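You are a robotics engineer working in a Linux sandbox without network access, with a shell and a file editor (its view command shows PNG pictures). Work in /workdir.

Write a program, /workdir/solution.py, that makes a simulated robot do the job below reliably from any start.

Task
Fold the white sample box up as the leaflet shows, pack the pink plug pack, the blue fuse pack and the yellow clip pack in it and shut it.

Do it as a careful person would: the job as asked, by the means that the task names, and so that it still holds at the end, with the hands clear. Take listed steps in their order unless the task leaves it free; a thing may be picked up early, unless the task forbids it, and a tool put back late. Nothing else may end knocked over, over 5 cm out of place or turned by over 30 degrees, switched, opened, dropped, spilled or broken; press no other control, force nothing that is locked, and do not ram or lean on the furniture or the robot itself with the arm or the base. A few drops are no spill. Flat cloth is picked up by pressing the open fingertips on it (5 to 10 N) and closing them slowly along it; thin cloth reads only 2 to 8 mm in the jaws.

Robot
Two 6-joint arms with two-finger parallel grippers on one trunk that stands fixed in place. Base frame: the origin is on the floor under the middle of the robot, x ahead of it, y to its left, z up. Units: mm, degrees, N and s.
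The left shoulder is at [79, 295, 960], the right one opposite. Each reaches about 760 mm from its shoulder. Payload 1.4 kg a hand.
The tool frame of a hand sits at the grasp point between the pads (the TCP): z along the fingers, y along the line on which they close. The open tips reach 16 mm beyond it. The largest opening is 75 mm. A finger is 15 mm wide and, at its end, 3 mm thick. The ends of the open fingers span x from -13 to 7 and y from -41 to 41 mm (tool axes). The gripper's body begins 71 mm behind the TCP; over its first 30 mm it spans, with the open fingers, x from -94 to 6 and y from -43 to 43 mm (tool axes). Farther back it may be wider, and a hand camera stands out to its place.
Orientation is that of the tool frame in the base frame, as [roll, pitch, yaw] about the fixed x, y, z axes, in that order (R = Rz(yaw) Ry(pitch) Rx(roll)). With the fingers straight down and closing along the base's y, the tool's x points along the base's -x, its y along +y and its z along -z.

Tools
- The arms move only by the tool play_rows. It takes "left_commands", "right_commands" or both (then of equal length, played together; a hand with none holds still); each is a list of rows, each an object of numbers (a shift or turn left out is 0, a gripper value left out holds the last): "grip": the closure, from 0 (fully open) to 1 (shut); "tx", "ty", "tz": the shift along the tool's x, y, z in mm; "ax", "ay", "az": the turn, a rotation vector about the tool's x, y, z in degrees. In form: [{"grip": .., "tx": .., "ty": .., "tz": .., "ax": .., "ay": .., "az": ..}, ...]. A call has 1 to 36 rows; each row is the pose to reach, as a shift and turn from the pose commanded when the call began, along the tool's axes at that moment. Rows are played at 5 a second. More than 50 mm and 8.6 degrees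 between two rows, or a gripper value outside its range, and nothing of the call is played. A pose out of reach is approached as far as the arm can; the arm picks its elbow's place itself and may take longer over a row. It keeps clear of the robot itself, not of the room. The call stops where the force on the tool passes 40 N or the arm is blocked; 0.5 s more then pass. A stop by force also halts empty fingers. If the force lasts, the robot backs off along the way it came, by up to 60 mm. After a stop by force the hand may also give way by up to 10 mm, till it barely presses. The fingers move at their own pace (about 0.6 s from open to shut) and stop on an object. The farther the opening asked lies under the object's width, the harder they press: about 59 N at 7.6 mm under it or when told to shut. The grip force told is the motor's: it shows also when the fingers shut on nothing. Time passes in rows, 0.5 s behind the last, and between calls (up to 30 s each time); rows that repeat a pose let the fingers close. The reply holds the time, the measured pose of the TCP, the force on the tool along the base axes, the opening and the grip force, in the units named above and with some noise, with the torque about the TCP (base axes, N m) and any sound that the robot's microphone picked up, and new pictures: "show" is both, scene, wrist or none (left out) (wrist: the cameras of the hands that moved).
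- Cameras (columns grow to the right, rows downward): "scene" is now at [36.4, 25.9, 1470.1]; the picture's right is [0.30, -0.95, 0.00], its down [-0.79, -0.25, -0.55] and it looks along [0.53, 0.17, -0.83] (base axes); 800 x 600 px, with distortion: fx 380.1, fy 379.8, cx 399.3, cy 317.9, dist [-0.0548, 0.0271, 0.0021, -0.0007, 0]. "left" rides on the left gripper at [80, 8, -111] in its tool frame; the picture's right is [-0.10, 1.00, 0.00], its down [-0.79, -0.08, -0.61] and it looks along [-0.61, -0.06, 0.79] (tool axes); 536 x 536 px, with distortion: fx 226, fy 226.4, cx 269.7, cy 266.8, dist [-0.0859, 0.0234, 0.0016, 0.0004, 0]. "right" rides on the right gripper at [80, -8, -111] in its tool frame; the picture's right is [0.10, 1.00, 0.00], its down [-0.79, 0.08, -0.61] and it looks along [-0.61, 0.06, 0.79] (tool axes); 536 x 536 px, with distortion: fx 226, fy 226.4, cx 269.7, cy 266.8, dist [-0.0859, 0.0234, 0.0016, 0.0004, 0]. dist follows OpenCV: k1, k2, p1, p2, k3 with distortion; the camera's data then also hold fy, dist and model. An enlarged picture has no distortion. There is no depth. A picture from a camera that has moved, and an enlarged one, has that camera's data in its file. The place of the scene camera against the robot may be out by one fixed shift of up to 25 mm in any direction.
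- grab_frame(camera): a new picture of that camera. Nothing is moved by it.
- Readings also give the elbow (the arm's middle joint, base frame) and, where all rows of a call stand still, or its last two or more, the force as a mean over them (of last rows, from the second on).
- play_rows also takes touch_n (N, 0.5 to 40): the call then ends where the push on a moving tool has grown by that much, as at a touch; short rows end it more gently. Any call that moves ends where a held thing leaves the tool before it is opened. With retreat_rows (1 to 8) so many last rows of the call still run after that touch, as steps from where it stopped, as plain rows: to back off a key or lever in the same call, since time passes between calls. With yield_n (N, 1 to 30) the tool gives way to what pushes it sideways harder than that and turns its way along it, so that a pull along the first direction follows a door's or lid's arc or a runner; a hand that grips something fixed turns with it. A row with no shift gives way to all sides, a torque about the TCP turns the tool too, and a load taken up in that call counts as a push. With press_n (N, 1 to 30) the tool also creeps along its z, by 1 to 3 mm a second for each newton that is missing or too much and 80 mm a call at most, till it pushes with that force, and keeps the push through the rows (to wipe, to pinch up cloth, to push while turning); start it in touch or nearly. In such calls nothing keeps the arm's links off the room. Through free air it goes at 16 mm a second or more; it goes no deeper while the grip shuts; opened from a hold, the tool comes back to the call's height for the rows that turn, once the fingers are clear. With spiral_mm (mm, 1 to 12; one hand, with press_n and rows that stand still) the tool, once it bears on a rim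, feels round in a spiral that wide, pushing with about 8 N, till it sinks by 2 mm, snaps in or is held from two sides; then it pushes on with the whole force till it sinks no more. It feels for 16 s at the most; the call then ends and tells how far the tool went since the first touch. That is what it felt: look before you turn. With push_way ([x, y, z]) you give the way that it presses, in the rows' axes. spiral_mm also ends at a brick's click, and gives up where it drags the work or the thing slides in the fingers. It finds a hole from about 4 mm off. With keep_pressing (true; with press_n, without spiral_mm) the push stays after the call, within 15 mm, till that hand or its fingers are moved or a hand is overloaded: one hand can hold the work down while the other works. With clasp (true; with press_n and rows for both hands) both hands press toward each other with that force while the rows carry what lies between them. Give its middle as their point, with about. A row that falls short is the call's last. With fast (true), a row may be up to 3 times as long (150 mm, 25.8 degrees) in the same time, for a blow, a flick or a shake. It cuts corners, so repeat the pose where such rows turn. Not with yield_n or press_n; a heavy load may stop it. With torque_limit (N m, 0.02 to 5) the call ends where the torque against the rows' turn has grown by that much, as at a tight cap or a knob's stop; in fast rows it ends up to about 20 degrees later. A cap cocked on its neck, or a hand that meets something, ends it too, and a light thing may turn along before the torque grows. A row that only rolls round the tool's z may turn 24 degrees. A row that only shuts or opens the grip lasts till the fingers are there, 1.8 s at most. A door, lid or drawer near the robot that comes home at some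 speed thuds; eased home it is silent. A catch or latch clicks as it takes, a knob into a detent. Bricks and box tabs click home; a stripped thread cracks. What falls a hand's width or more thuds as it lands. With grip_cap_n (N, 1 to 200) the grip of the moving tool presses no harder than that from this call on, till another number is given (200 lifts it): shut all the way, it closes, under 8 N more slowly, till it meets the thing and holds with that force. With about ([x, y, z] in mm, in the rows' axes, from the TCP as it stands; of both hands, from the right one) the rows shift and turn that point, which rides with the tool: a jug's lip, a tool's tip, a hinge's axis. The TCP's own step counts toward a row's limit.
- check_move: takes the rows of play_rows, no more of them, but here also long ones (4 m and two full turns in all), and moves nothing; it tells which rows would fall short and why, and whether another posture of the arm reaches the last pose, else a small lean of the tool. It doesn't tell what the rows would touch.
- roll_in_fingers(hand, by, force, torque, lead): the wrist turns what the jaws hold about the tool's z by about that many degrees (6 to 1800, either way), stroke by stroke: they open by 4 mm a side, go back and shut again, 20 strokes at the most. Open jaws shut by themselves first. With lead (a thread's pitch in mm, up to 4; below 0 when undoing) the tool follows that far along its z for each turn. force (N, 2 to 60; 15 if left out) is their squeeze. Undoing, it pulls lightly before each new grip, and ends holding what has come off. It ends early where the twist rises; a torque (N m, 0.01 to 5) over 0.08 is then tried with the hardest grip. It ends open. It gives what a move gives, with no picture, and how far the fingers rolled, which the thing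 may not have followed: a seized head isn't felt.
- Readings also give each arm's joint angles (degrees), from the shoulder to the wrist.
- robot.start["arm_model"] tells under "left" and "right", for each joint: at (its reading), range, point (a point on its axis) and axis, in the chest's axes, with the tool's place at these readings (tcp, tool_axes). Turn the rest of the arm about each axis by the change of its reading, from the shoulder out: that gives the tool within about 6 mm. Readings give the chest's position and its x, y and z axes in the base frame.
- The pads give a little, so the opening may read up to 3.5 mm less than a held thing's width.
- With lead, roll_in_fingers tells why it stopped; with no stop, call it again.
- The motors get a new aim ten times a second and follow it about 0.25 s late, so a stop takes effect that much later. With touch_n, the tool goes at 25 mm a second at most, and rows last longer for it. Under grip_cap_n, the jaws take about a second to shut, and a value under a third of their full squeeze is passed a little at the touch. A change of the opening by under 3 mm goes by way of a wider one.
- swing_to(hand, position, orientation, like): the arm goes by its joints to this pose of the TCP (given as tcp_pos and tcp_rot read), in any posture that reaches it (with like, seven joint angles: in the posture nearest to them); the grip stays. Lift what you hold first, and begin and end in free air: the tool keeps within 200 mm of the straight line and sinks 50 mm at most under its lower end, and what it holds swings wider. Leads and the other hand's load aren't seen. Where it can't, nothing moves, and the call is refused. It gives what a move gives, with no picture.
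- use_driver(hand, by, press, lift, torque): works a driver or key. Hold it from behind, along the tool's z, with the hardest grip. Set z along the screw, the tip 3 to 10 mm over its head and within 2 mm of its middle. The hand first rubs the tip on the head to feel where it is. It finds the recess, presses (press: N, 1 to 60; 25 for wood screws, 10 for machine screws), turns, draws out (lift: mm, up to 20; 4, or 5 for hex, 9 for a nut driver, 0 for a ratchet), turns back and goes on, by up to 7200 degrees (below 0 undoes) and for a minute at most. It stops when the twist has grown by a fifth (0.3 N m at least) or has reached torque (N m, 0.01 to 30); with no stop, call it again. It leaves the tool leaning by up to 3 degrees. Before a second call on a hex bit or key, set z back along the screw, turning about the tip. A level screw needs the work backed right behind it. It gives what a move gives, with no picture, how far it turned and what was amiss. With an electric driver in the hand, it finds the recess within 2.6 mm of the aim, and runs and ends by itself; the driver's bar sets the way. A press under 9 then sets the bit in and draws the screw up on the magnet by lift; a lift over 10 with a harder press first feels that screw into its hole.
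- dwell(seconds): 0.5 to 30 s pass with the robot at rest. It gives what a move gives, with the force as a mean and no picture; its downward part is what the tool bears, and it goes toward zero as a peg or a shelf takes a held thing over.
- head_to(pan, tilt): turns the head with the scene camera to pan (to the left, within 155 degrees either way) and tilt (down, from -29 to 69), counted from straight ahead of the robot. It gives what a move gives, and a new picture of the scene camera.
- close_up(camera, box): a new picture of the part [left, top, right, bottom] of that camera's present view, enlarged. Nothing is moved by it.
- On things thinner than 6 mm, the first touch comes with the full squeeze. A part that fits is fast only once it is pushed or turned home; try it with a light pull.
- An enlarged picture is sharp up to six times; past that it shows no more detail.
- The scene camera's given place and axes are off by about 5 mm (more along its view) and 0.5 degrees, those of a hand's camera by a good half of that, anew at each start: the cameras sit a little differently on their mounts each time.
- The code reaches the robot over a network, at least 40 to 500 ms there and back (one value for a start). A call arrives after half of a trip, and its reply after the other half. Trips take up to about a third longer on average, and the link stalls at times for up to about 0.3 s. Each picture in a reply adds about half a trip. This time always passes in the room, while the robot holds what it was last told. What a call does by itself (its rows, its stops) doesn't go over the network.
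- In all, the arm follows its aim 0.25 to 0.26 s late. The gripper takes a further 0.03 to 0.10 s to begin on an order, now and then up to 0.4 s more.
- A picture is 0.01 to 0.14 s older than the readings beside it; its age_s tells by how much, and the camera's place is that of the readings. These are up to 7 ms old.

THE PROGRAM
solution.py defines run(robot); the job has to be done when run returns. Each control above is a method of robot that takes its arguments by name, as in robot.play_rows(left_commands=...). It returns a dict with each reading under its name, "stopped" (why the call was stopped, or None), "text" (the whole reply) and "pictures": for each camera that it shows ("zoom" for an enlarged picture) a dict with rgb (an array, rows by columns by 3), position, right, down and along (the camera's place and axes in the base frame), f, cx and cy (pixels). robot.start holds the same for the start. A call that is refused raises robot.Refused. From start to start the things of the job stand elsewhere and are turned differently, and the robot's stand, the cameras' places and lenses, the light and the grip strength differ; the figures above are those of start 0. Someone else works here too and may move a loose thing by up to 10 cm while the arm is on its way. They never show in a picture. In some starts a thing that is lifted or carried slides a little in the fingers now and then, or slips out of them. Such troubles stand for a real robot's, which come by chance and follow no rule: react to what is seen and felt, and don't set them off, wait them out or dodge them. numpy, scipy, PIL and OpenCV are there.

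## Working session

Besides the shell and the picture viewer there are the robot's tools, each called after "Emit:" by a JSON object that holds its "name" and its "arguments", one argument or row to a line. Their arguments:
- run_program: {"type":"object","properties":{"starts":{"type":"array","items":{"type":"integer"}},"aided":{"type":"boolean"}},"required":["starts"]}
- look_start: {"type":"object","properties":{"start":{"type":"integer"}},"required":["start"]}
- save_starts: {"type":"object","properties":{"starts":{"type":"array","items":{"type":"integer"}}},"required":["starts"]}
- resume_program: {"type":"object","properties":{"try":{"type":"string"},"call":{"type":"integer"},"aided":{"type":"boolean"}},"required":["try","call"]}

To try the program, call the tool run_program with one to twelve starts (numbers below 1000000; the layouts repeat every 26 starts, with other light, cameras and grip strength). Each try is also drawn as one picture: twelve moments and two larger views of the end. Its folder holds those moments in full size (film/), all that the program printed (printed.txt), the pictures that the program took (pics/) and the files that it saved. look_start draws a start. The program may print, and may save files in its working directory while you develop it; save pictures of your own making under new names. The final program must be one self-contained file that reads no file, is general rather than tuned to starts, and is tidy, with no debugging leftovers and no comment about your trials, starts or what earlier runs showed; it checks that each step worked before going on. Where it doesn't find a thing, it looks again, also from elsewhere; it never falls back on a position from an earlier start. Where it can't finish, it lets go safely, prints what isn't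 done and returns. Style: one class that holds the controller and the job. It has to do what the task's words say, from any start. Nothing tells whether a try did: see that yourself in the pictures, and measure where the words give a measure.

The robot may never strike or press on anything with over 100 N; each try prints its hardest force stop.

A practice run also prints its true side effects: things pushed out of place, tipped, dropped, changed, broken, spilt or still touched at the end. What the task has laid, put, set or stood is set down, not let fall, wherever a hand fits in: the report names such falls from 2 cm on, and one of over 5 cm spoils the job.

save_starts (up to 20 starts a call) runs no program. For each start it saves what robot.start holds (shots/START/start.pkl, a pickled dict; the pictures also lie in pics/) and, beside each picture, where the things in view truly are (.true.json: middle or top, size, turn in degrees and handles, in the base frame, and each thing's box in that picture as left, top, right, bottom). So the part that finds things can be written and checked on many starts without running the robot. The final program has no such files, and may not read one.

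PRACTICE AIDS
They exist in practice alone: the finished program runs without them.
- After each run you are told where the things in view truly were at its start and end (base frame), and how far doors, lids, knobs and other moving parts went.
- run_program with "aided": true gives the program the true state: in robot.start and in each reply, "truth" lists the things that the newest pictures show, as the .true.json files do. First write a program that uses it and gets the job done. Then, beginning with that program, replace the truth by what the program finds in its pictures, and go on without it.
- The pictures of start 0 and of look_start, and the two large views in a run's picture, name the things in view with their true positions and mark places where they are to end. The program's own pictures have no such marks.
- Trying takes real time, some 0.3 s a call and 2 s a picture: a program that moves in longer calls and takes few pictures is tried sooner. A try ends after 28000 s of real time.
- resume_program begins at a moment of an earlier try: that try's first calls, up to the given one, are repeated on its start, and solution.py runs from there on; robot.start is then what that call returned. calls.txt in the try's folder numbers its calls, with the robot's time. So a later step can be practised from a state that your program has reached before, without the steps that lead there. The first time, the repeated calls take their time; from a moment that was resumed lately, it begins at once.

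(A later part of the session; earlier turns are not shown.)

```bash
cd /workdir; cat src/10_arm* src/15_room* src/25_look*
```

```text
    # ---------------------------------------------------------------- the arms

    def read_pose(self, hand):
        roll, pitch, yaw = self.reading[hand + "_tcp_rot"]
        return pose(self.reading[hand + "_tcp_pos"], turn("z", yaw) @ turn("y", pitch) @ turn("x", roll))

    def forward(self, hand, joints):
        """The tool's pose in the base frame at these joint angles."""
        q = np.radians(joints)
        upper, fore, wrist = q[..., 1], q[..., 1] + q[..., 2] - np.radians(ELBOW_BEND), q[..., 1:4].sum(-1)
        out = SHOULDER_OUT + UPPER_ARM * np.sin(upper) + FOREARM * np.sin(fore) + WRIST_LINK * np.sin(wrist)
        up = UPPER_ARM * np.cos(upper) + FOREARM * np.cos(fore) + WRIST_LINK * np.cos(wrist)
        rotation = (turn("z", joints[..., 0]) @ turn("y", np.degrees(wrist)) @ turn("x", joints[..., 4])
                    @ turn("z", joints[..., 5]))
        centre = self.shoulder[hand] + np.stack([out * np.cos(q[..., 0]), out * np.sin(q[..., 0]), up], -1)
        return pose(centre + rotation @ WRIST_TO_TCP, rotation)

    def inverse(self, hand, poses):
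        """The joint angles for poses in the base frame; out of reach, the elbow leaves its range."""
        x, z = poses[..., :3, 0], poses[..., :3, 2]
        centre = poses[..., :3, 3] - poses[..., :3, :3] @ WRIST_TO_TCP - self.shoulder[hand]
        swing = np.arctan2(centre[..., 1], centre[..., 0])
        radial = np.stack([np.cos(swing), np.sin(swing), 0 * swing], -1)
        across = np.cross([0, 0, 1], radial)
        wrist = np.arctan2((z * radial).sum(-1), z[..., 2]) % (2 * np.pi)
        lean = -np.arcsin(np.clip((z * across).sum(-1), -1, 1))
        unrolled = unit(np.cross(across, z))
        roll = np.arctan2((np.cross(unrolled, x) * z).sum(-1), (unrolled * x).sum(-1))
        out = (centre * radial).sum(-1) - SHOULDER_OUT - WRIST_LINK * np.sin(wrist)
        up = centre[..., 2] - WRIST_LINK * np.cos(wrist)
        stretch = (out ** 2 + up ** 2 - UPPER_ARM ** 2 - FOREARM ** 2) / (2 * UPPER_ARM * FOREARM)
        bend = np.arccos(np.clip(stretch, -1, 1)) - np.arccosh(np.maximum(stretch, 1))
        upper = np.arctan2(out, up) - np.arctan2(FOREARM * np.sin(bend), UPPER_ARM + FOREARM * np.cos(bend))
        elbow = bend + np.radians(ELBOW_BEND)
        return np.degrees(np.stack([swing, upper, elbow, wrist - upper - elbow, lean, roll], -1))

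    def true_pose(self, hand, read):
        """Where the tool truly is in the table frame when the motors read this pose."""
        return self.arm_base[hand] @ self.forward(hand, self.inverse(hand, read) + self.joint_error[hand])

    def joints_for(self, hand, poses):
        return self.inverse(hand, inv(self.arm_base[hand]) @ poses) - self.joint_error[hand]

    @staticmethod
    def within_range(joints, margin):
        """The nearest joint angles that the arm can take; an overstretched arm is drawn in along itself."""
        joints = joints + np.maximum(JOINT_LOW[2] + margin - joints[..., 2:3], 0) * [0, -0.49, 1, -0.51, 0, 0]
        return np.clip(joints, JOINT_LOW + margin, JOINT_HIGH - margin)

    def where(self, hand):
        return self.true_pose(hand, self.read_pose(hand))

    def aim(self, hand):
        return self.arm_base[hand] @ self.forward(hand, self.aimed[hand] + self.joint_error[hand])

    def force(self, hand):
        """The force on the tool along the box's axes."""
        force = self.reading.get(hand + "_mean force") or self.reading[hand + "_wrist_force"]
        return (self.table @ self.box)[:3, :3].T @ force

    def pushing(self, hand, tools, forces, point_in_tool=(0, 0, TIP), most=MOST_GIVE):
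        """The poses to ask for so that the soft arm stays at poses and pushes with forces, both in the box frame."""
        frame = inv(self.box) @ self.arm_base[hand]
        joints = self.inverse(hand, inv(frame) @ tools)
        nudged = frame @ self.forward(hand, joints[..., None, :] + np.vstack([np.zeros(6), np.eye(6)]) * 0.01)
        tips = nudged[..., :3, 3] + (nudged[..., :3, :3] * np.asarray(point_in_tool)[..., None, None, :]).sum(-1)
        levers = (tips[..., 1:, :] - tips[..., :1, :]) / 1000 / np.radians(0.01)
        turns = (levers * np.asarray(forces, float)[..., None, :]).sum(-1) / JOINT_STIFFNESS
        give = 950 * norm((levers * turns[..., None]).sum(-2), axis=-1, keepdims=True)
        return frame @ self.forward(hand, joints + np.degrees(turns) / np.maximum(give / most, 1))

    @staticmethod
    def spread(start, poses, step, angle=7.0):
        """Poses along straight lines through the given ones, at most a row apart."""
        rows = []
        for goal in poses:
            whole = to_step(inv(start) @ goal)
            count = max(1, int(np.ceil(max(norm(whole[:3]) / step, norm(whole[3:]) / angle) - 0.05)))
            rows += list(start @ from_step(np.outer(np.arange(1, count + 1) / count, whole)))
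            start = goal
        return rows

    def rows_for(self, hand, tools, step, openings):
        """The motor poses and grips of the rows that lead through poses in the box frame.

        The motors are asked for a little more than the aim, against sag and friction; the last aim and lead are
        returned too.
        """
        rows, grips, last, aimed, lead = [self.command[hand]], [], self.aim(hand), self.aimed[hand], self.lead[hand]
        for tool, width in zip(self.box @ np.array(tools), np.broadcast_to(openings, len(tools))):
            for joints in self.within_range(self.joints_for(hand, np.array(self.spread(last, [tool], step))), 0.5):
                parts = 1 + int(abs(joints - aimed)[2] / np.interp(joints[2], (40, 80), ELBOW_STEPS))
                for change in [(joints - aimed) / parts] * parts:
                    aimed = aimed + change
                    lead = lead + (JOINT_LAG * np.sign(change) - self.sag[hand] - lead) * (1 - np.exp(-abs(change)))
                    rows += self.spread(rows[-1], [self.forward(hand, aimed + lead)], 47.0, 8.1)
            grips, last = grips + [1 - float(width) / FULL_OPENING] * (len(rows) - 1 - len(grips)), tool
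        return rows[1:], grips, aimed, lead

    def move(self, hand, tools, step=30.0, opening=None, rest=0, **options):
        """Lead a hand through poses in the box frame, with one opening or one for each; False if it was stopped."""
        rows, grips, aimed, lead = self.rows_for(hand, list(tools) or [inv(self.box) @ self.aim(hand)], step,
                                                 self.opening[hand] if opening is None else opening)
        rows, grips = np.array(rows + rows[-1:] * rest), grips + grips[-1:] * rest
        self.opening[hand] = (1 - grips[-1]) * FULL_OPENING
        for first in range(0, len(rows), MOST_ROWS):
            steps = to_step(inv(self.command[hand]) @ rows[first:first + MOST_ROWS]).tolist()
            commands = [dict(zip(("tx", "ty", "tz", "ax", "ay", "az"), s), grip=g) for s, g in zip(steps, grips[first:])]
            self.reading = self.robot.play_rows(**{hand + "_commands": commands}, **options)
            self.clicks += self.reading["text"].count("click")
            self.command[hand], self.aimed[hand], self.lead[hand] = rows[first:first + MOST_ROWS][-1], aimed, lead
            for halted in HANDS if self.reading["stopped"] else [hand] * (hand + " hand out of reach" in self.reading["text"]):
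                self.commanded(halted, self.read_pose(halted))
                self.unsure.add(halted)
            if self.reading["stopped"]:
                self.stops += 1
                return False
        return True

    def push(self, hand, *course, **options):
        """Move a hand, and break the attempt off if it is stopped."""
        if not self.move(hand, *course, **options):
            raise Astray("the %s hand was stopped" % hand)

    def wait(self, seconds):
        self.reading = self.robot.dwell(seconds=seconds)

    def commanded(self, hand, command):
        self.command[hand], self.lead[hand] = command, -self.sag[hand]
        self.aimed[hand] = self.inverse(hand, command) + self.sag[hand]

    def swing(self, hand, goal):
        """Go by the joints to a pose in the base frame; False if the arm finds no way."""
        angles = Rotation.from_matrix(goal[:3, :3]).as_euler("xyz", degrees=True)
        try:
            self.reading = self.robot.swing_to(hand=hand, position=goal[:3, 3].tolist(), orientation=angles.tolist())
        except self.robot.Refused:
            return False
        self.commanded(hand, self.read_pose(hand) if self.reading["stopped"] else goal)
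        self.unsure.discard(hand)
        return True

    def regain(self, hand):
        """After a stop it isn't known which pose the rows count from; set it anew, a little higher."""
        for _ in range(3):
            joints = self.within_range(self.inverse(hand, pose([0, 0, 10]) @ self.read_pose(hand)), 3)
            if self.swing(hand, self.forward(hand, joints)):
                return
            self.move(hand, [pose([0, 0, 30]) @ inv(self.box) @ self.where(hand)])

    def tip(self, hand):
        """Where the middle between a hand's fingertips is in the box frame."""
        return apply(inv(self.box) @ self.where(hand), (0, 0, TIP))

    def settle(self, hand, within):
        """In free air, learn how the arm sags, and make up for what the fingertips are still off their aim."""
        for attempt in range(5):
            short = np.clip(self.aimed[hand] - self.inverse(hand, self.read_pose(hand)), -1, 1)
            off = norm(apply(inv(self.box) @ self.aim(hand), (0, 0, TIP)) - self.tip(hand))
            self.sag[hand] = self.sag[hand] - 0.25 * short * (attempt == 0 and hand not in self.unsure)
            if off < within:
                return
            if off > 20 or hand in self.unsure:
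                raise Astray("the %s hand did not get to its place" % hand)
            self.lead[hand] = self.lead[hand] + 0.8 * short
            self.move(hand, [])
    # ---------------------------------------------------------------- keeping clear

    @staticmethod
    def finger_balls(opening):
        """Balls (x, y, z, radius in the tool frame) that fill the two fingers."""
        balls = []
        for back in (1.4, 5, 10, 16, 23, 31, 40, 50, 61, 74):
            radius = np.interp(back, (0, 28, 55, 75), (1.35, 3.3, 8.5, 12))
            edge = np.interp(back, (0, 61, 72), (-6, -66, -92))
            for x in np.linspace(7 - radius, edge + radius, 3 + int(back / 14)):
                balls += [(x, s * (opening / 2 + radius), 16 - back, radius) for s in (-1, 1)]
        return np.array(balls)

    def bulk(self, hand, tools, opening):
        """Centres and radii of balls that fill a hand and its forearm, for tool poses in the box frame."""
        balls = [(x, y, -86, 17) for x in (-79, -56, -32, -9) for y in (-28, 0, 28)]
        balls += [(-44, 0, -115, 31), (-44, 0, -140, 31), (-44, 0, -166, 36), (88, 9 if hand == "left" else -9, -122, 20)]
        balls = np.vstack([self.finger_balls(opening), balls, [(x, 0, -128, 11) for x in range(-5, 70, 17)]])
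        centres = moved_by(tools, balls[:, :3])
        q = np.radians(self.inverse(hand, inv(self.arm_base[hand]) @ self.box @ tools))[..., None, :]
        upper, fore, wrist = q[..., 1], q[..., 1] + q[..., 2] - np.radians(ELBOW_BEND), q[..., 1:4].sum(-1)
        along, down, out, radii = np.array([(1, 1, 45, 36), (1, 0.5, 35, 32), (1, 0, 0, 46), (0.8, 0, 0, 46), (0.6, 0, 0, 48),
                                            (0.4, 0, 0, 52), (0.2, 0, 0, 60), (0, 0, 0, 70)]).T
        reach = (SHOULDER_OUT + UPPER_ARM * np.sin(upper) + along * FOREARM * np.sin(fore)
                 + down * WRIST_LINK * np.sin(wrist) - out * np.cos(wrist))
        up = (UPPER_ARM * np.cos(upper) + along * FOREARM * np.cos(fore)
              + down * WRIST_LINK * np.cos(wrist) + out * np.sin(wrist))
        arm = self.shoulder[hand] + np.stack([reach * np.cos(q[..., 0]), reach * np.sin(q[..., 0]), up], -1)
        return np.concatenate([centres, apply(inv(self.box) @ self.arm_base[hand], arm)], -2), np.r_[balls[:, 3], radii]

    @staticmethod
    def gap(one, other):
        """The least distance between two sets of balls; the first may hold many poses."""
        (a, ra), (b, rb) = one, other
        squares = (a ** 2).sum(-1)[..., None] + (b ** 2).sum(-1) - 2 * a @ b.T
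        return (np.sqrt(np.maximum(squares, 0)) - rb - ra[:, None]).min((-1, -2))

    def panel_pose(self, name, angles=None):
        """What takes a panel from the flat blank to its place in the box frame.

        The rim's angle is the mean of its two creases', which give way by turns as it is rolled over.
        """
        parent, point, axis, _ = PANELS[name]
        if parent is None:
            return pose()
        crease = pose([*point, CARD / 2], turn("z", np.degrees(np.arctan2(axis[1], axis[0]))))
        angle = {**self.angle, **(angles or {})}["rim" if name == "inner" else name]
        angle += {"rim": 1, "inner": -1}.get(name, 0) * np.interp(angle, (0, 15, 33, 57), (0, -5, 17, 0))
        return self.panel_pose(parent, angles) @ crease @ pose(rotation=turn("x", angle)) @ inv(crease)

    def box_points(self, angles=None):
        """Points along the edges of all panels, in the box frame."""
        return np.vstack([apply(self.panel_pose(n, angles), self.rim_points(tuple(p[3]), 8.0)[0]) for n, p in PANELS.items()])

    def pack_gap(self, points, names=PACKS):
        """How far points of the box frame are from the nearest of some packs."""
        gaps = [norm(np.maximum(abs(apply(inv(place) @ self.box, points)) - size / 2, 0), axis=-1)
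                for name, (place, size) in self.packs.items() if name in names]
        return np.min(gaps + [np.full(points.shape[:-1], np.inf)], 0)

    def card_gap(self, bulk, names=PANELS, angles=None):
        """The least distance from a hand's balls to some panels."""
        gaps = []
        for name in names:
            local = apply(inv(self.panel_pose(name, angles)), bulk[0])
            gaps.append(np.hypot(np.maximum(outside(PANELS[name][3], local), 0), local[..., 2] - CARD / 2) - CARD / 2 - bulk[1])
        return np.min(gaps, (0, -1))

    def world_gap(self, bulk):
        """The least distance from a hand's balls to the robot's trunk and to what stands around the box."""
        centres, radii = apply(self.box, bulk[0]), bulk[1]
        base = apply(self.table, centres)
        trunk = np.hypot(np.maximum(base[..., 0] - TRUNK_FRONT, 0), np.maximum(base[..., 2] - TRUNK_TOP, 0))
        clutter = np.interp(norm(centres[..., :2], axis=-1), (150, 160, 290, 300), (0, 20, 20, 65))
        above = np.where(radii > 10, centres[..., 2] - clutter, np.inf)
        behind = -apply(inv(self.leaflet @ pose(rotation=turn("y", LEAFLET_LEAN))), centres)[..., 0]
        return (np.min([trunk, above, behind], 0) - radii).min(-1)

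    def other_gap(self, hand, bulk):
        """The least distance from a hand's balls to the other hand, as it stands and as it is aimed."""
        hand = other(hand)
< truncated lines 248-252 >
...ts have at poses in the box frame, weighed like a distance."""
        joints = self.joints_for(hand, self.box @ tools)
        rooms, bend = 3 * np.minimum(joints - JOINT_LOW, JOINT_HIGH - joints), np.radians(joints[..., 2] - ELBOW_BEND)
        rooms[..., 2] = (UPPER_ARM + FOREARM) / 8 * bend * abs(bend) - 10
        return rooms.min(-1)

    def hand_room(self, hand, tools, opening):
        """How much room a hand has at some poses, in its joints and among what stands around."""
        return np.minimum(self.reach_room(hand, tools) - 3, self.world_gap(self.bulk(hand, tools, opening)))

    def travel(self, hand, goal, opening, within=2.5):
        """Go up, over the box and the other hand, and down to a pose in the box frame."""
        if self.holder == hand:
            self.let_up(hand)
        if hand in self.unsure or norm((self.aim(hand) - self.where(hand))[:3, 3]) > 12:
            self.regain(hand)
        start, frame = inv(self.box) @ self.aim(hand), inv(self.box) @ self.arm_base[hand]
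        parked = self.inverse(hand, PARKED[hand]) + self.joint_error[hand]
        ways, height = [], max(self.box_points()[:, 2].max(), 20) + 55
        for detour in (0.0, 0.3, 0.6, 1.0):
            ends = [pose([0, 0, max(0, height - p[2, 3])]) @ p for p in (start, goal)]
            a, b = self.within_range(self.inverse(hand, inv(frame) @ ends), 2)
            t = np.linspace(0, 1, 2 + int((abs(a - b).max() + detour * abs(a - parked).max()) / 14))[:, None]
            way = frame @ self.forward(hand, a + (b - a) * t + 4 * t * (1 - t) * detour * (parked - (a + b) / 2))
            bulk = self.bulk(hand, way, max(opening, self.opening[hand]))
            gaps = np.min([self.world_gap(bulk), self.other_gap(hand, bulk) - 10, self.card_gap(bulk)], 0)
            ways.append((min(gaps.min(), gaps[0] - 2, gaps[-1] - 2, 15), -detour, list(way)))
        way = max(ways, key=lambda w: w[:2])[2] + [goal]
        self.push(hand, way, 40.0, [self.opening[hand]] + [opening] * (len(way) - 1))
        self.settle(hand, within)

    def park(self, hand):
        if norm(self.command[hand][:3, 3] - PARKED[hand][:3, 3]) > 30:
            self.travel(hand, inv(self.box) @ self.true_pose(hand, PARKED[hand]), self.opening[hand], np.inf)

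    def clear_hands(self):
        """Let go of whatever is gripped and park both hands, the holding one last."""
        for hand in sorted(HANDS, key=lambda h: h == self.holder) * 3:
            width = self.reading[hand + "_gripper_width"]
            try:
                if width > self.opening[hand] + 2:
                    self.move(hand, [], opening=min(width + 12, FULL_OPENING), rest=3)
                self.park(hand)
            except (Astray, self.robot.Refused) as why:
                print("Parking again:", why)

    # ---------------------------------------------------------------- seeing the box as it is folded

    @staticmethod
    @cache
    def slab(name):
        """The planes that bound a panel, and which of them are white: all but the cut edges."""
        planes = np.insert(borders(PANELS[name][3]), 2, 0, 1)
        creases = [(*p[1], 0, 1) for n, p in PANELS.items() if name in (n, p[0])]
        white = abs(planes @ np.transpose(creases)).min(1) < 0.1
        return np.vstack([planes, (0, 0, 1, -CARD), (0, 0, -1, 0)]), np.r_[white, True, True]

    def shade(self, eye, points, frames, reach=np.inf):
        """What the rays from an eye through some points meet first: cut edge, background, steep or level face.

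        With a reach of 1 the rays end at the points.
        """
        rays, nearest, shades = points - eye, np.full(len(points), reach), np.full(len(points), BACKGROUND)
        for name, frame in frames.items():
            planes, white = self.slab(name)
            planes = planes @ inv(frame)
            rate = planes[:, :3] @ rays.T + 1e-9
            far = -(planes @ [*eye, 1])[:, None] / rate
            enter = np.where(rate < 0, far, -np.inf)
            hit = enter.max(0) < np.minimum(np.where(rate > 0, far, np.inf).min(0), nearest)
            kinds = np.where(white, np.where(planes[:, 2] > 0.75, LEVEL, STEEP), CUT)
            nearest[hit], shades[hit] = enter.max(0)[hit], kinds[enter[:, hit].argmax(0)]
        return shades

    def box_edges(self, view, span, angles=None, names=PANELS):
        """Pairs of points some pixels to the light and to the dark side of the edges in view, and which surely show."""
        picture, camera = view
        eye, pairs = apply(inv(self.box), camera[:3, 3]), []
        frames = {n: self.panel_pose(n, angles) for n in PANELS}
        for name, height in product(names, (0, CARD)):
            points, normals = self.rim_points(tuple(PANELS[name][3]), 2.5 + span / 2)
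            points, along = apply(frames[name], points + [0, 0, height]), np.cross([0, 0, 1], normals) @ frames[name][:3, :3].T
            across = unit(np.cross(along, points - eye)) * norm(points - eye, axis=1)[:, None] * span / picture["f"]
            pairs.append(np.stack([points + across, points - across], 1))
        pairs = np.vstack(pairs)
        pixels = self.project(picture, camera, apply(self.box, pairs[:, 0]))
        seen = ((pixels > 0) & (pixels < picture["rgb"].shape[1::-1])).all(1) & ~self.behind_own_hand(picture, pixels)
        pairs = pairs[seen]
        close = 0.52 * pairs + 0.48 * pairs[:, ::-1]
        shades = self.shade(eye, np.reshape([pairs, close], (-1, 3)), frames).reshape(2, -1, 2)
        pairs, (light, dark) = np.vstack([pairs, pairs[:, ::-1]]), np.hstack([shades, shades[..., ::-1]]).T
        edge = (light.min(1) >= STEEP) & (dark.max(1) <= BACKGROUND)
        return pairs[edge], (light - dark).min(1)[edge] > 1, light.min(1)[edge] == STEEP

    @staticmethod
    def balanced(picture):
        """A picture's colours, with the white card at 1."""
        rgb = np.asarray(picture["rgb"], np.float32)
        light, lightest = (rgb[rgb.min(2) >= level] for level in np.percentile(rgb.min(2), (80, 94)))
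        return rgb / np.median(light / light.mean(1, keepdims=True), 0) / lightest.mean()

    def agreement(self, view, span, pairs, shaded=False):
        """From -1 to 1, how clearly a picture is light at the first and dark at the second point of each pair.

        Where the card may lie in shade, a change of tint will do as well.
        """
        picture, camera = view
        if span not in picture:
            colours = self.balanced(picture)
            grey = np.maximum(1.8 * colours.min(2) - 0.8 * colours.max(2), 0)
            grey, red, blue = (cv2.GaussianBlur(c, (0, 0), 0.2 + span / 3) for c in (grey, colours[..., 0], colours[..., 2]))
            picture[span] = np.log(grey + 0.3) / 0.4, np.log((red + 0.1) / (blue + 0.1)) / 0.25
        pixels = self.project(picture, inv(self.box) @ camera, pairs)
        lighter = self.sample(picture[span][0], pixels) @ [1, -1]
        if np.any(shaded):
            lighter = np.where(shaded, np.maximum(lighter, abs(self.sample(picture[span][1], pixels) @ [1, -1])), lighter)
        return np.tanh(lighter)

    def fit_box(self, view, reach, angles=None, names=PANELS, spans=(8, 4, 2, 1.5, 1.5)):
        """The shift of the box on the table, within some reach, that suits a picture best, and how well it suits.

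        The search goes from coarse to fine, and follows the best few shifts up.
        """
        best, step = np.zeros((1, 3)), min(reach, 6.0)
        for span in spans:
            pairs, sure, steep = (a[::1 + int(reach / 40)] for a in self.box_edges(view, span, angles, names))
            pairs, sure, steep = (a[sure | (span > 3)] for a in (pairs, sure, steep))
            places = step * np.arange(-int(reach / step), int(reach / step) + 1)
            tries = (best[:, None] + list(product(places, places, places[abs(places) < 100]))).reshape(-1, 3)
            shifts, weights = pose(tries * [1, 1, 0], turn("z", 0.4 * tries[:, 2])), np.where(sure, 1, 0.5)
            scores = np.hstack([self.agreement(view, span, moved_by(some[:, None], pairs), steep & ~sure) @ weights
                                for some in np.array_split(shifts, 1 + len(shifts) // 500)]) / max(weights.sum(), 20)
            order = np.argsort(0.015 * np.log1p(norm(tries, axis=1)) - scores)
            best, reach, step = tries[order[:int(span ** 1.5)]], step, step / 2.2
        return shifts[order[0]], scores[order[0]]

    def evidence(self, views, span, angles=None, names=PANELS):
        """How much some pictures speak for each point on the edges of some panels, and how much of an edge it stands for."""
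        parts = []
        for view in views:
            pairs, sure, steep = self.box_edges(view, span, angles, names)
            pixels, seen = self.project(*view, apply(self.box, pairs)), self.agreement(view, span, pairs, steep) - 0.3
            marks = np.c_[pixels.mean(1), 8 * unit(pixels[:, 0] - pixels[:, 1])]
            crowd = np.maximum(1 - cdist(marks, marks) / 10, 0).sum(1)
            parts.append([np.where(seen > 0, seen, np.maximum(seen, -0.4) * np.where(sure, 2.2, 0.5)), 1 / crowd])
        return np.hstack(parts)

    def fit_angles(self, views, span, choices):
        """Set some panels to those of some angles that suit some pictures best."""
        def merit(angles):
            return np.dot(*self.evidence(views, span, angles)) - 0.02 * sum(abs(a - self.angle[n]) for n, a in angles.items())

        possible = [np.unique(np.minimum(angles, MOST_BEND.get(name, 180))) for name, angles in choices.items()]
        self.angle.update(max((dict(zip(choices, angles)) for angles in product(*possible)), key=merit))

    @staticmethod
    def rides_on(name, panels):
        return name is not None and (name in panels or BoxJob.rides_on(PANELS[name][0], panels))

    def spot_box(self, camera, names, reach=24):
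        """How well the box is seen within some reach of its place, how far it seems shifted, and that enlarged view.

        The named panels stand as they stood; the view has room for the others to have swung open.
        """
        flat = {n: 0 for n in PANELS if n not in names}
        points = np.vstack([self.box_points(a) for a in ({}, flat, {n: 90 * (PANELS[n][0] in names) for n in flat})])
        view = self.enlarge(np.vstack([apply(self.box, points) + c * (reach, reach, 0) for c in CORNERS]), camera)
        fits = [self.fit_box(view, reach, None, names)]
        if flat and fits[0][1] < 0.66:
            fits += [self.fit_box(view, reach), self.fit_box(view, reach, flat, names)]
        shift, score = max(fits, key=lambda fit: fit[1])
        return score, shift, view

    def find_box(self, names):
        """Find the box by some of its panels: at its place, else around it, else from elsewhere; a close view of it."""
        def spot_at(place):
            self.box = place
            score, shift, view = self.spot_box(camera, names)
            return score, place @ shift, view

        last = self.box
        for camera in ("scene", "left"):
            finds = [spot_at(last)]
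            if finds[0][0] < 0.66:
                elsewhere = last @ self.spot_box(camera, names, 132)[1]
                if apart(finds[0][1], elsewhere) > 8:
                    finds.append(spot_at(elsewhere))
            best, self.box, close_view = max(finds, key=lambda find: find[0])
            if best > 0.36:
                return close_view
        self.box = last
        raise Stuck("the box was lost from sight")

    def read_angles(self, views, panel, *carrier):
        """See how far a panel is folded, and maybe one that it rides on: first one by one, and if in doubt together."""
        def refine(name, reach):
            angles = np.arange(-6, 127, 3) if reach is None else self.angle[name] + np.r_[-reach:reach + 1:3]
            self.fit_angles(views, 2.5, {name: angles})
            self.fit_angles(views, 1.5, {name: self.angle[name] + np.linspace(-3, 3, 9)})

        for name, reach in [(n, 21) for n in carrier] + [(panel, None)] + [(n, 6) for c in carrier for n in (c, panel)]:
            refine(name, reach)
        if carrier and self.clearness(views, [panel, *carrier]) < 0.25:
            self.fit_angles(views, 3, {n: np.arange(0, 105, 4) for n in (panel, *carrier)})
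            for name in (*carrier, panel):
                refine(name, 3)

    def clearness(self, views, panels):
        """How clearly some pictures show the edges of some panels, and of those that ride on them."""
        names = [n for n in PANELS if self.rides_on(n, panels)]
        seen, lengths = self.evidence(views, 2.5, names=names)
        return seen @ lengths / (lengths.sum() + 3)

    def look(self, *panels):
        """Park the hands, and see where the box is and, from two sides, how far some of its panels are folded.

        The other raised panels may have crept a little, so they are read anew as well.
        """
        self.clear_hands()
        steady = [n for n in PANELS if not self.rides_on(n, panels)]
        views = [self.find_box(steady)]
        if panels:
            score, shift, (picture, camera) = self.spot_box("left", steady)
            views += [(picture, self.box @ inv(self.box @ shift) @ camera)] * int(score > 0.5)
            self.read_angles(views, *panels)
            self.clear = self.clearness(views, panels)
            for name in steady:
                if self.angle[name] > 30:
                    self.fit_angles(views, 2, {name: self.angle[name] + np.r_[-20 if "side" in name else -8:9:2]})

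    def approach(self, hand, goal, opening):
        """Travel to a pose at the box, and make sure that nobody has moved the box meanwhile."""
        self.travel(hand, goal, opening)
        shift, score = self.fit_box(self.hand_view(hand), 3, spans=(3, 2, 1.5))
        if score < 0.5 or apart(goal, shift @ goal) > 6:
            before = self.box
            self.look()
            if apart(before, self.box) > 3:
                raise Astray("the box has moved")
            self.travel(hand, goal, opening)

    def attempt(self, act, panels):
        """Act as far as it goes, and look at some panels."""
        try:
            act()
        except (Astray, self.robot.Refused) as why:
            print("Broke an attempt off:", why)
        self.look(*panels)

    def repeat(self, act, panels, done, tries, failure):
        """Make attempts till a step is done."""
        setbacks = 0
        for _ in range(tries):
            if done():
                return
            self.setbacks, before = setbacks, dict(self.angle)
            self.attempt(act, panels)
            setbacks += not panels or self.angle[panels[0]] < before[panels[0]] + 6
        if failure and not done():
            raise Stuck(failure)

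    def whims(self, count):
        """Numbers to add to the merits of some plans, so that another plan is chosen after a setback."""
        return np.random.default_rng(self.setbacks).uniform(0, min(5 * self.setbacks, 25), count)
```

```bash
cd /workdir; cat src/30_hold* src/70_lid* src/80_job* src/45_ears*; cat fr.py
```

```text
    # ---------------------------------------------------------------- holding the box down

    @staticmethod
    def merged(*bulks):
        """One set of balls out of several, each of which may hold many poses."""
        return (np.vstack([c.reshape(-1, 3) for c, _ in bulks]),
                np.concatenate([np.broadcast_to(r, c.shape[:-1]).ravel() for c, r in bulks]))

    def raised(self, angles=None):
        """The panels that do not lie flat."""
        return [n for n in PANELS if self.panel_pose(n, angles)[2, 2] < 0.99]

    def plan_hold(self, hand, spots, force, work, stages):
        """The best pose in which shut fingers press on one of some spots, and how much room it has.

        It keeps clear of the balls that the working hand sweeps, and of the panels at each of some stages.
        """
        spot, way, lean, spin = (a.ravel() for a in np.meshgrid(
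            range(len(spots)), np.arange(0, 360, 15), np.arange(10, 59, 8), np.arange(0, 360, 30)))
        rotations = turn("z", way) @ turn("y", lean) @ turn("z", spin) @ DOWN
        corners = np.c_[np.clip(-40 * rotations[:, 2, :2], (-6, -2.7), (7, 2.7)), np.full(len(spot), TIP)]
        tools = placed(np.array([[*s, CARD] for s in spots])[spot], rotations, corners)
        aims = self.pushing(hand, tools, [0, 0, -force])
        room = np.minimum(self.reach_room(hand, tools), self.reach_room(hand, aims) + 12)
        cost = 0.12 * lean + 1.0 * spot + self.whims(len(spot))
        best = (-np.inf, -np.inf, None)
        for k in np.argsort(cost - np.minimum(room, 25)):
            if min(room[k], 25) - cost[k] <= best[0]:
                break
            bulk = self.bulk(hand, tools[k], 0)
            least = min(25, room[k], self.world_gap(bulk) + 5, self.gap(bulk, work) - 12)
            if least - cost[k] > best[0]:
                least = min(least, self.gap(self.bulk(hand, aims[k], 0), work) - 10,
                            *(self.card_gap(bulk, self.raised(s), s) + 15 for s in stages if self.raised(s)))
            if least - cost[k] > best[0]:
                best = (least - cost[k], least, tools[k])
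        return best[1:]

    def hold_for(self, strokes, spots, force, stages, go):
        """Choose one of some strokes, and press the box down with the other hand, clear of it.

        A stroke is its merit, its hand, and that hand's poses, aims and openings.
        """
        best, tried = (-np.inf, None, None), []
        for stroke in strokes:
            merit, hand, tools, aims, openings = stroke[:5]
            if merit <= best[0] or len(tried) == 8:
                break
            if any(h == hand and norm(to_step(inv(t) @ tools[0])[3:]) < 35 for h, t in tried):
                continue
            tried.append((hand, tools[0]))
            some = np.linspace(0, len(tools) - 1, 5).round().astype(int)
            work = self.merged(*[self.bulk(hand, np.array([tools[k], aims[k], pose([0, 0, 45]) @ tools[k]]), openings[k])
                                 for k in some])
            room, hold = self.plan_hold(other(hand), spots, force, work, stages)
            if room > 5 and merit + min(room - 18, 0) > best[0]:
                best = (merit + min(room - 18, 0), stroke[1:], hold)
        _, stroke, hold = best
        if stroke is None:
            raise Astray("there is no room for both hands at the box")
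        holder = other(stroke[0])
        go(holder, pose([0, 0, 14]) @ hold, 0)
        self.move(holder, [pose([0, 0, -4]) @ hold, self.pushing(holder, hold, [0, 0, -force])], 10.0)
        self.holder = holder
        return stroke

    def let_up(self, hand):
        """Take the load off the holding hand and lift it a little."""
        tool, self.holder = inv(self.box) @ self.where(hand), None
        self.move(hand, [tool, pose([0, 0, 18]) @ tool], 14.0)

    # ---------------------------------------------------------------- the lid

    def lid_rise(self):
        """By how many degrees the lid stands open."""
        return 180 - self.angle["back"] - self.angle["lid"]

    def clamp_front(self, front):
        self.begin(front, CLAMP, self.approach, grip_cap_n=40)
        if not 4 < self.reading["right_gripper_width"] < 15:
            raise Astray("the box's front wall was missed")

    def raise_back(self):
        """Tip the box, get under its lid and raise the back wall by it; the wall sinks back about halfway.

        If the wall has caught under an ear, the lid has bent instead, and the wall itself is lifted.
        """
        front, back = self.straddle_way("lid", AT_FRONT), self.straddle_way("lid", AT_BACK)
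        under, lift = (UNDER_BACK, LIFT_BACK) if self.angle["lid"] > 30 else (UNDER_LID, LIFT_LID)
        self.clamp_front(front)
        self.follow(front, TIP_BOX)
        self.angle["back"] += 14
        self.begin(back, under, self.travel)
        self.follow(front, HOLD_BOX)
        self.angle["back"] = 46
        self.follow(back, lift)
        self.follow(front, CLAMP[::-1])

    def turn_lid(self, front, back):
        """Turn the back wall and the lid over the box, till the flap is a little above the front wall."""
        if self.lid_rise() > 70:
            self.clamp_front(front)
            self.follow(front, HOLD_BOX)
            self.begin(back, TURN_LID[:-2], self.travel)
            self.follow(front, STOP_FRONT)
        else:
            self.begin(front, [TAKE_FLAP[0], TOUCH_FRONT], self.approach, grip_cap_n=40)
            self.begin(back, TURN_LID[-5:-2], self.travel)
        self.angle.update(back=55, lid=35)
        if norm(self.follow(back, TURN_LID[-2:])) > 8:
            raise Astray("a wing of the lid has caught on a side")

    def tuck_flap(self, front, play):
        """Fold the flap in and lower the lid, till the flap's end is behind the front wall.

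        The box first slides by some play, up to the hand that backs it.
        """
        for again in range(3):
            farther = np.clip(play, -2, 4) + 0.08 * abs(front[3]) + 2 * min(self.setbacks, 2) + 3 * again
            if self.follow(front, [(out - farther, *rest) for out, *rest in FOLD_FLAP[2 if again else 0:]])[2] < 3.5:
                return
        raise Astray("the lid's flap has landed on the front wall")

    def close_lid(self):
        """Turn the lid over, tuck its flap behind the front wall and press it flush; the sprung flap keeps it shut."""
        front, back = self.straddle_way("lid", AT_FRONT), self.straddle_way("lid", AT_BACK)
        if self.lid_rise() < 16:
            self.begin(front, PRESS_LID[-1:] + PRESS_LID[2:], self.approach)
        else:
            self.turn_lid(front, back)
            self.follow(front, TAKE_FLAP)
            play = self.follow(back, STOP_BACK)[0] - 1
            self.holder = "left"
            self.tuck_flap(front, play)
            self.follow(front, PRESS_LID)
            self.follow(back, STOP_BACK[-3:0:-1])
            self.holder = None
        self.angle.update(back=87, lid=93, flap=87)

    def shut_box(self):
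        self.repeat(self.raise_back, ["lid", "back"], lambda: self.angle["back"] > 30, 5, "the box's back wall would not rise")
        self.repeat(self.close_lid, ["lid", "back"], lambda: self.lid_rise() < 3 and self.clear > 0.15, 6,
                    "the lid would not stay shut")
    # ---------------------------------------------------------------- the job

    def get_ready(self):
        for hand in HANDS:
            self.swing(hand, PARKED[hand])
        self.find_blank()
        self.find_leaflet()
        self.find_packs(list(PACKS))
        self.survey_table()
        for hand in HANDS:
            self.repeat(lambda: self.calibrate(hand), [], lambda: self.calibrated(hand), 3,
                        "the %s hand's camera did not see the box" % hand)

    def fold_sides(self):
        self.bend("near side", 144, 12, 74)
        self.bend("far side", 144, 12, 74, "far front ear", "front")

    def fold_ears(self):
        for ear in EAR_SWEEPS:
            self.fold_ear(ear, "far front ear", "front")
        for side in ("far side", "near side"):
            self.right_side(side)

    def fold_lid_edges(self):
        self.bend("near wing", 166, 8, 91, "flap", "far wing", "lid")
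        self.bend("far wing", 166, 8, 91, "flap", "lid")
        self.bend("flap", 104, 2, 50, "lid")

    def run(self):
        steps = [("finding the box and the packs", self.get_ready), ("folding the sides up", self.fold_sides),
                 ("folding the ears in", self.fold_ears), ("locking the front wall", self.fold_front),
                 ("folding the lid's wings and flap", self.fold_lid_edges), ("packing", self.pack_box),
                 ("shutting the box", self.shut_box)]
        while steps:
            try:
                steps[0][1]()
            except (Stuck, self.robot.Refused) as why:
                self.clear_hands()
                print("Stopped: %s. Not done: %s." % (why, ", ".join(name for name, _ in steps)))
                return
            steps.pop(0)
        print("The box is folded, packed and shut.")
    # ---------------------------------------------------------------- the ears

    def against(self, panel, angles, rotations, point, opening=0.0):
        """Poses in which the fingers touch a panel's outer face with their tip by a point of it, and where they touch."""
        frame, balls = self.panel_pose(panel, angles), self.finger_balls(opening)
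        local = placed([*point, 0], frame[:3, :3].T @ rotations, (0, 0, TIP))
        centres = moved_by(local, balls[:, :3])
        depths = centres[..., 2] + balls[:, 3] - 3 * np.maximum(outside(PANELS[panel][3], centres) - 2, 0)
        local[..., 2, 3] -= depths.max(-1)
        return frame @ local, np.take_along_axis(centres, depths.argmax(-1)[..., None, None], -2)[..., 0, :2]

    def ear_courses(self, ear):
        """The stages of an ear's sweep, the courses on which shut fingers can do it, and their merits.

        The fingers have to bear low on the ear and far from its crease, or the side tips inward and the ear jams.
        """
        side, (x, y), _, _ = PANELS[ear]
        angles = np.linspace(15, EAR_SWEEPS[ear], 8)
        stages = [{ear: -14}, {ear: 0}] + [{ear: a, side: np.interp(a, (55, 140), (84, 72))} for a in angles]
        way, lean, spin = (a.ravel() for a in np.meshgrid(np.arange(0, 360, 20), np.arange(8, 57, 8), np.arange(0, 360, 20)))
        rotations = turn("z", way) @ turn("y", lean) @ turn("z", spin) @ DOWN
        tools, touches = (np.stack(a, 1) for a in zip(*[
            self.against(ear, s, rotations, (np.sign(x) * np.interp(s[ear], (40, 100), (84, 87)), y + 35 * np.sign(y)))
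            for s in stages]))
        tools[..., 2, 3] += np.maximum(7.5 - moved_by(tools, [(0, 0, TIP)])[..., 0, 2], 0)
        heights, radii = np.moveaxis(abs(touches[:, 2:] - (np.sign(x) * 71.5, y)), -1, 0)
        tipping = (heights * np.cos(np.radians(angles)) / radii).max(1)
        merits = 0.5 * np.minimum(radii.min(1), 32) - 0.1 * lean - 30 * tipping
        good = np.flatnonzero((tipping < 0.75) & (radii.min(1) > 22))
        good = good[self.card_gap(self.bulk(HANDS[y < 0], tools[good], 0), [side, "floor"]).min(1) > 3]
        return stages, tools[good], merits[good]

    def ear_room(self, ear, courses):
        """How much room the hand at an ear's end of the box has on some courses, and over their ends."""
        tools = np.concatenate([courses[:, ::3], pose([0, 0, 50]) @ courses[:, [0, -6]]], 1)
        return self.hand_room(HANDS["front" in ear], tools, 0).min(1)

    def ear_strokes(self, ear):
        """The strokes that sweep an ear inward, best first, and some stages of the sweep."""
        hand, (stages, tools, merits) = HANDS["front" in ear], self.ear_courses(ear)
        aims = self.pushing(hand, tools, [self.panel_pose(ear, s)[:3, 2] * 1.7 * (s[ear] > 0) for s in stages])
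        room = self.ear_room(ear, tools)
        merits = merits + np.minimum(room, 15) + self.whims(len(room))
        plans = [(merits[k], hand, tools[k], aims[k], np.zeros(len(stages))) for k in np.argsort(-merits) if room[k] > -4]
        return plans, stages[3::2]

    def sweep_ear(self, ear):
        """Sweep an ear far into the box, so that it stays across the box's end."""
        end, (strokes, stages) = np.sign(PANELS[ear][1][1]), self.ear_strokes(ear)
        hand, tools, aims, _ = self.hold_for(strokes, [(0, -end * y) for y in (40, 85, 130)], 12, stages, self.approach)
        self.travel(hand, pose([0, 0, 45]) @ tools[0], 0)
        self.push(hand, aims, 12.0)
        self.wait(7)
        self.move(hand, [*tools[:-7:-1], pose([0, 0, 50]) @ tools[-6]], 15.0)

    def fold_ear(self, ear, *later):
        def act():
            self.make_room(ear, *later)
            self.sweep_ear(ear)

        self.repeat(act, [ear, PANELS[ear][0]], lambda: self.angle[ear] >= 74, 5, "the box's %s would not fold in" % ear)

    def ear_press(self, ears):
        """Poses and openings in which the left fingers' backs press one or both back ears down from above.

        Each finger goes along with its ear's tip, which moves inward as the ear pulls its side upright.
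        """
        points = np.array([[apply(self.panel_pose(e, {PANELS[e][0]: a}), (np.sign(PANELS[e][1][0]) * 107, 100, CARD / 2))
                            for a in np.linspace(self.angle[PANELS[e][0]], 93, 3)] for e in ears])[:, [0, 0, 0, 0, 0, 1, 1, 2, 2]]
        middles, openings = points.mean(0), np.clip(np.ptp(points[..., 0], axis=0) - 3, 0, FULL_OPENING)
        middles[0, 2] += 16
        plans = []
        for spin, lean in product(range(-24, 25, 12), (40, 34)):
            tools = placed(middles, turn("z", spin) @ turn("x", -lean) @ turn("z", 90) @ DOWN, FINGER_BACK)
            room = min(self.reach_room("left", tools).min(), self.world_gap(self.bulk("left", tools, 0)).min() + 8, 15)
            plans.append((room - 0.3 * abs(spin) + 0.4 * lean, tools))
        return max(plans, key=lambda p: p[0])[1], list(openings)

    def press_ears(self, ears, force):
        """Hold one or both sides upright by their back ears, and keep the ears from swinging out meanwhile."""
        (above, *tools), openings = self.ear_press(ears)
        self.approach("left", above, openings[0])
        forces = np.outer([0, 0.6, 0.65, 0.7, 0.75, 0.8, 0.9, 1], [0, -0.12 * force, -force])
        self.push("left", self.pushing("left", np.array(tools), forces, FINGER_BACK), 8.0, openings[1:])
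        self.holder = "left"

    def right_side(self, side):
        """Press a side upright that has sagged while its ears were folded."""
        def act():
            self.press_ears([side.replace("side", "back ear")], 8)
            self.wait(4)

        self.repeat(act, [side], lambda: self.angle[side] >= 75, 2, None)

# compact trace of the roll attempts
import sys,re
for run in sys.argv[1:]:
    on=False; print('==',run)
    for l in open(f'runs/{run}/log.txt'):
        if 'press 2' in l: on=True; print('R',end=' ')
        if not on: continue
        m=re.match(r'# (\d+) +r \[ *(\S+) +(\S+) +([^\] ]+) *\] F \[ *(\S+) +(\S+) +([^\] ]+)\] w(\d+)(.*)',l)
        if m:
            t='%.0f,%.0f/%.0f,%.0f'%(-float(m[3]),float(m[4]),-float(m[6]),float(m[7]))
            a=dict(re.findall(r'(\w+)=(-?\d+)',m[9])); t+='[%s+%s]'%(a['rim'],a['inner']) if 'rim' in a and 'inner' in a else ''
            if t!=last: print(t,end=' ')
            last=t
        elif 'follow' in l: print('|',end=''); last=0
        elif 'stopped' in l and 'ASTRAY' not in l: print('!',end='')
        if 'click' in l: print('CLICK',end=' ')
        if 'glance' in l and 'R' : pass
        if 'ASTRAY' in l: print('ASTRAY',end=' ')
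        if 'LOOK' in l:
            print('LOOK',re.sub(r'\s+',' ',l[l.index('['):]),end=' ')
            if 'rim=' in l: on=False; print()
```

```bash
cd /workdir; python3 fr.py 081_start49 081_start41 081_start25 081_start50 081_start39 081_start40 081_start42 081_start43 2>&1 | cut -c1-1500
```

```text
== 081_start49
R |107,45/2,1 96,52/1,-0 86,56/3,-1 72,58/4,1 |68,59/2,2 |66,58/5,3 |65,56/5,6 |63,54/7,7 |61,52/5,8 |58,45/2,9 |!51,38/1,2 ASTRAY LOOK [-19.4 11.4 0.6] front=55 rim=30  
R |117,29/1,1 95,39/2,1 82,46/4,2 67,52/2,-1 55,53/3,0 55,52/2,1 56,51/1,1 50,50/4,-2 49,48/4,2 50,45/5,6 |48,51/5,1 42,49/3,10 43,49/0,12 44,49/-1,13 44,48/0,15 43,48/1,16 43,47/2,18 ASTRAY LOOK [-20.1 13.5 1.7] front=51 rim=36  
R |118,31/2,2 93,41/2,0 82,46/1,0 66,51/1,-1 57,51/4,0 50,52/6,-1 49,48/5,2 50,46/2,5 |30,63/2,1 25,30/-0,3 31,19/-4,4 30,17/-6,5 30,16/-2,5 28,14/-3,6 ASTRAY LOOK [-20.5 15.5 3.1] front=53 rim=48  
R |117,30/0,1 92,41/2,0 80,47/3,1 70,48/3,0 57,52/3,0 56,52/2,1 57,52/3,1 49,50/6,-1 50,46/5,1 52,41/4,6 !ASTRAY !== 081_start41
R LOOK [-82. -24.2 -1.2]  |104,44/0,-0 94,49/0,-0 84,54/1,-1 71,56/2,-0 |67,53/4,2 |70,47/4,2 |68,47/6,4 |68,46/6,5 |67,45/6,9 |66,45/8,12 |66,44/7,13 |65,44/9,16 |66,43/8,20 |66,43/9,21 |66,43/8,21 |69,45/4,11 |67,48/6,2 66,44/7,13 64,44/8,16 63,44/9,19 64,50/7,17 64,49/6,18 64,49/4,18 62,48/6,13 62,48/6,14 ASTRAY LOOK [-81.7 -22.7 -1. ] front=47 rim=32  
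R LOOK [-81.9 -22.1 -1. ]  |117,27/1,-1 92,38/-1,1 80,42/2,0 69,45/2,-1 51,50/2,0 52,50/1,-0 54,50/1,0 54,51/0,1 46,50/4,0 49,49/4,3 50,46/3,9 |46,50/4,3 46,46/3,12 51,33/-0,10 !51,27/-1,11 !51,25/-0,0 !51,25/-1,-1 !50,22/0,-1 |51,21/0,2 53,21/0,3 52,21/-0,2 53,26/-1,-0 53,26/-2,-0 54,27/-4,-0 54,27/-2,-1 |54,27/-0,0 54,23/-1,17 54,22/-1,20 54,22/-1,21 |52,22/1,19 54,25/0,4 51,24/0,1 52,64/1,-1 LOOK [-81.3 -18.9 -0.1] front=58 rim=49  
R LOOK [-82. -18.9 -0.2]  |115,30/1,-1 92,34/1,1 78,42/1,-1 71,45/1,-1 57,48/2,0 46,47/3,1 48,41/2,1 49,38/2,5 |47,36/4,-1 !48,36/-1,2 !48,33/3,8 !48,29/2,6 !47,27/-0,-1 46,16/0,6 50,15/-1,8 50,14/-1,9 50,13/-1,10 |48,15/0,0 54,16/-0,3 55,15/0,0 57,22/1,-0 57,24/-1,0 |55,24/-1,-0 54,20/-1,17 54,19/-1,20 55,19/-2,22 |54,20/-1,19 55,22/0,2 52,26/0,0 46,64/-0,-1 LOOK [-76.8 -13.5 1.5] front=56 rim=62  
R LOOK [-65.9 -12.3 1.4]  |116,30/-0,0 92,35/2,-1 79,42/1,-1 69,44/0,0 54,48/3,-0 54,48/1,-0 55,52/0,1 56,51/0,2 47,46/4,0 48,38/3,2 50,24/1,3 |47,20/4,-3 48,6/3,3 52,4/1,6 53,3/-1,8 53,4/-1,7 54,4/-1,5 54,4/-1,4 |!52,5/-1,2 54,5/-0,2 58,6/-0,2 57,9/-0,0 58,21/-0,-0 58,22/1,0 |58,22/-1,0 CLICK 58,16/-1,16 57,15/-1,16 58,10/-0,16 |57,10/-1,17 58,13/-0,-0 56,16/0,0 49,64/1,-1 |55,59/1,-1 57,63/1,-0 57,63/0,1 57,61/-0,2 57,54/0,1 58,49/-0,4 55,46/0,15 56,46/-0,17 57,61/-0,-0 LOOK [-72. -11.2 0.9] front=91 rim=76  
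== 081_start25
R |107,43/0,0 96,49/1,-0 85,54/1,0 70,56/3,1 |68,56/5,0 |65,56/4,4 |64,54/4,4 |62,52/6,7 |61,49/6,10 |52,36/2,8 |52,34/1,7 |50,33/2,-3 !52,28/1,0 53,26/-1,4 56,14/-2,5 54,6/-1,5 52,4/-1,6 52,4/-0,6 52,4/-1,4 52,5/-0,3 |54,6/0,-0 59,6/1,0 57,6/0,-1 56,18/0,-1 57,21/2,-2 57,23/-1,-1 |57,23/1,0 59,19/1,16 59,16/1,18 59,13/1,19 |CLICK 59,10/-1,16 59,12/5,1 57,12/-1,-0 56,63/-1,0 |57,60/3,-0 60,61/2,1 59,61/2,0 58,62/-0,0 58,54/0,1 56,49/3,2 58,46/-0,13 58,45/0,18 58,61/2,-0 LOOK [-69.5 7.9 -10.7] front=90 rim=91  
== 081_start50
R |104,46/1,0 95,50/2,-1 85,54/3,1 72,56/2,0 |69,56/5,1 |67,56/5,2 |65,55/4,4 |64,54/5,6 |60,50/9,5 |59,46/4,8 |58,40/2,10 |58,40/4,11 |49,43/1,-0 !51,33/-1,5 52,33/0,5 53,27/-2,7 53,23/-0,7 53,5/-0,4 52,2/0,2 52,2/-0,2 52,2/0,2 52,2/0,1 |52,4/-1,0 57,4/-2,-0 59,4/-1,-0 61,17/-1,-1 61,18/-1,0 61,24/3,1 61,25/2,0 |57,21/-2,0 CLICK 59,9/-2,12 60,-0/-2,20 60,-2/-1,22 |59,1/-0,12 57,4/-5,-0 61,9/-1,-0 80,51/-4,-0 |77,49/-5,-0 72,53/-3,-0 72,59/2,-0 72,59/1,0 ASTRAY LOOK [-91.8 -86.7 -18.1] front=90 rim=86  
== 081_start39
R LOOK [-29.8 0.7 1.9]  |105,43/0,1 104,45/-0,0 95,48/1,-0 84,53/2,-2 71,56/2,0 |67,57/4,2 |66,56/3,3 |65,56/5,4 |64,55/6,5 |60,53/4,7 |56,47/5,7 |56,41/4,10 |56,41/3,10 |48,39/2,-1 52,30/0,5 !51,32/-0,3 54,20/-2,5 53,8/-2,4 52,3/0,4 52,3/0,5 52,3/1,3 52,3/-0,2 51,3/-0,1 |!58,5/-1,1 54,7/-0,0 CLICK 57,6/0,-0 56,8/1,-0 58,20/-0,-1 |58,21/1,0 58,16/-1,15 59,0/-1,20 60,-1/-1,24 |57,2/1,12 57,4/2,-2 54,11/1,-0 46,61/0,-1 |52,57/-2,0 56,56/-2,-0 58,56/-0,-0 58,59/2,-0 56,55/1,-0 57,51/1,0 58,47/-1,4 58,45/-0,13 58,42/0,24 57,62/-2,0 LOOK [-31.9 2.1 1.9] front=90 rim=78  
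== 081_start40
R LOOK [-91.4 16.5 3.7]  |105,47/1,0 97,49/2,0 85,56/1,-1 71,59/4,1 |66,59/4,1 |65,58/1,3 |63,57/5,5 |61,55/7,6 |59,53/4,7 |56,48/2,9 |56,41/1,10 |56,41/3,9 |48,42/2,-0 51,31/-1,5 54,27/-2,8 55,14/-2,5 52,5/1,6 52,5/-1,5 52,5/-2,5 |52,7/-2,1 58,7/0,0 57,12/2,-0 60,20/-1,-1 57,27/1,-1 |58,26/-2,1 CLICK 58,15/1,14 58,2/0,15 58,2/-1,17 |58,3/0,13 58,8/-5,-1 58,15/3,0 48,70/2,0 |56,60/5,0 57,51/-4,1 57,51/-0,0 56,54/3,0 56,53/-1,-0 57,49/4,2 57,46/-0,14 56,45/-0,18 56,66/4,0 LOOK [-93.1 16.1 3.9] front=91 rim=89  
== 081_start42
R |104,44/2,1 94,50/1,-0 84,54/3,-0 71,57/3,-0 |69,57/3,2 |66,56/5,2 |64,55/8,3 |63,54/5,5 |61,52/4,6 |58,47/3,8 |57,40/1,10 |58,40/4,10 |50,46/2,-1 54,33/-1,5 55,26/-1,7 54,20/-1,6 50,3/2,3 50,3/0,4 |54,4/-0,-2 59,4/0,-1 56,9/2,-0 58,22/-0,-1 |59,24/2,-0 CLICK 61,15/-0,14 62,1/-0,19 62,0/1,22 |60,2/-1,12 59,4/3,0 54,13/2,-0 47,67/6,-1 |56,55/-4,-1 57,58/1,1 56,52/4,-2 58,47/-1,4 58,45/-1,13 61,41/0,24 56,61/4,0 LOOK [-61.9 -12.2 -0. ] front=91 rim=69  
== 081_start43
R |103,47/1,2 95,52/2,0 86,55/2,-1 72,57/2,1 |69,58/6,1 |67,57/8,2 |66,57/8,4 |63,55/7,5 |60,51/5,7 |60,48/3,7 |60,42/3,11 |60,43/4,10 |50,46/2,-0 56,33/0,5 57,28/-1,8 56,12/-1,4 49,6/1,4 49,6/3,4 |!56,10/-3,1 56,8/2,-0 59,8/-1,0 57,11/2,0 60,21/0,-0 56,28/2,-0 |59,22/1,-0 CLICK 62,12/0,13 62,4/1,19 61,4/2,20 |61,5/1,14 58,7/-3,-2 54,15/-1,-0 61,61/4,-1 |58,57/4,-0 58,60/-1,0 58,60/-1,-1 58,60/4,-0 56,54/3,0 55,54/0,1 54,54/1,0 54,54/1,1 57,51/-2,4 58,48/-0,14 59,46/1,21 57,58/0,0 LOOK [-76.9 -7.8 -2.6] front=90 rim=87  
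```

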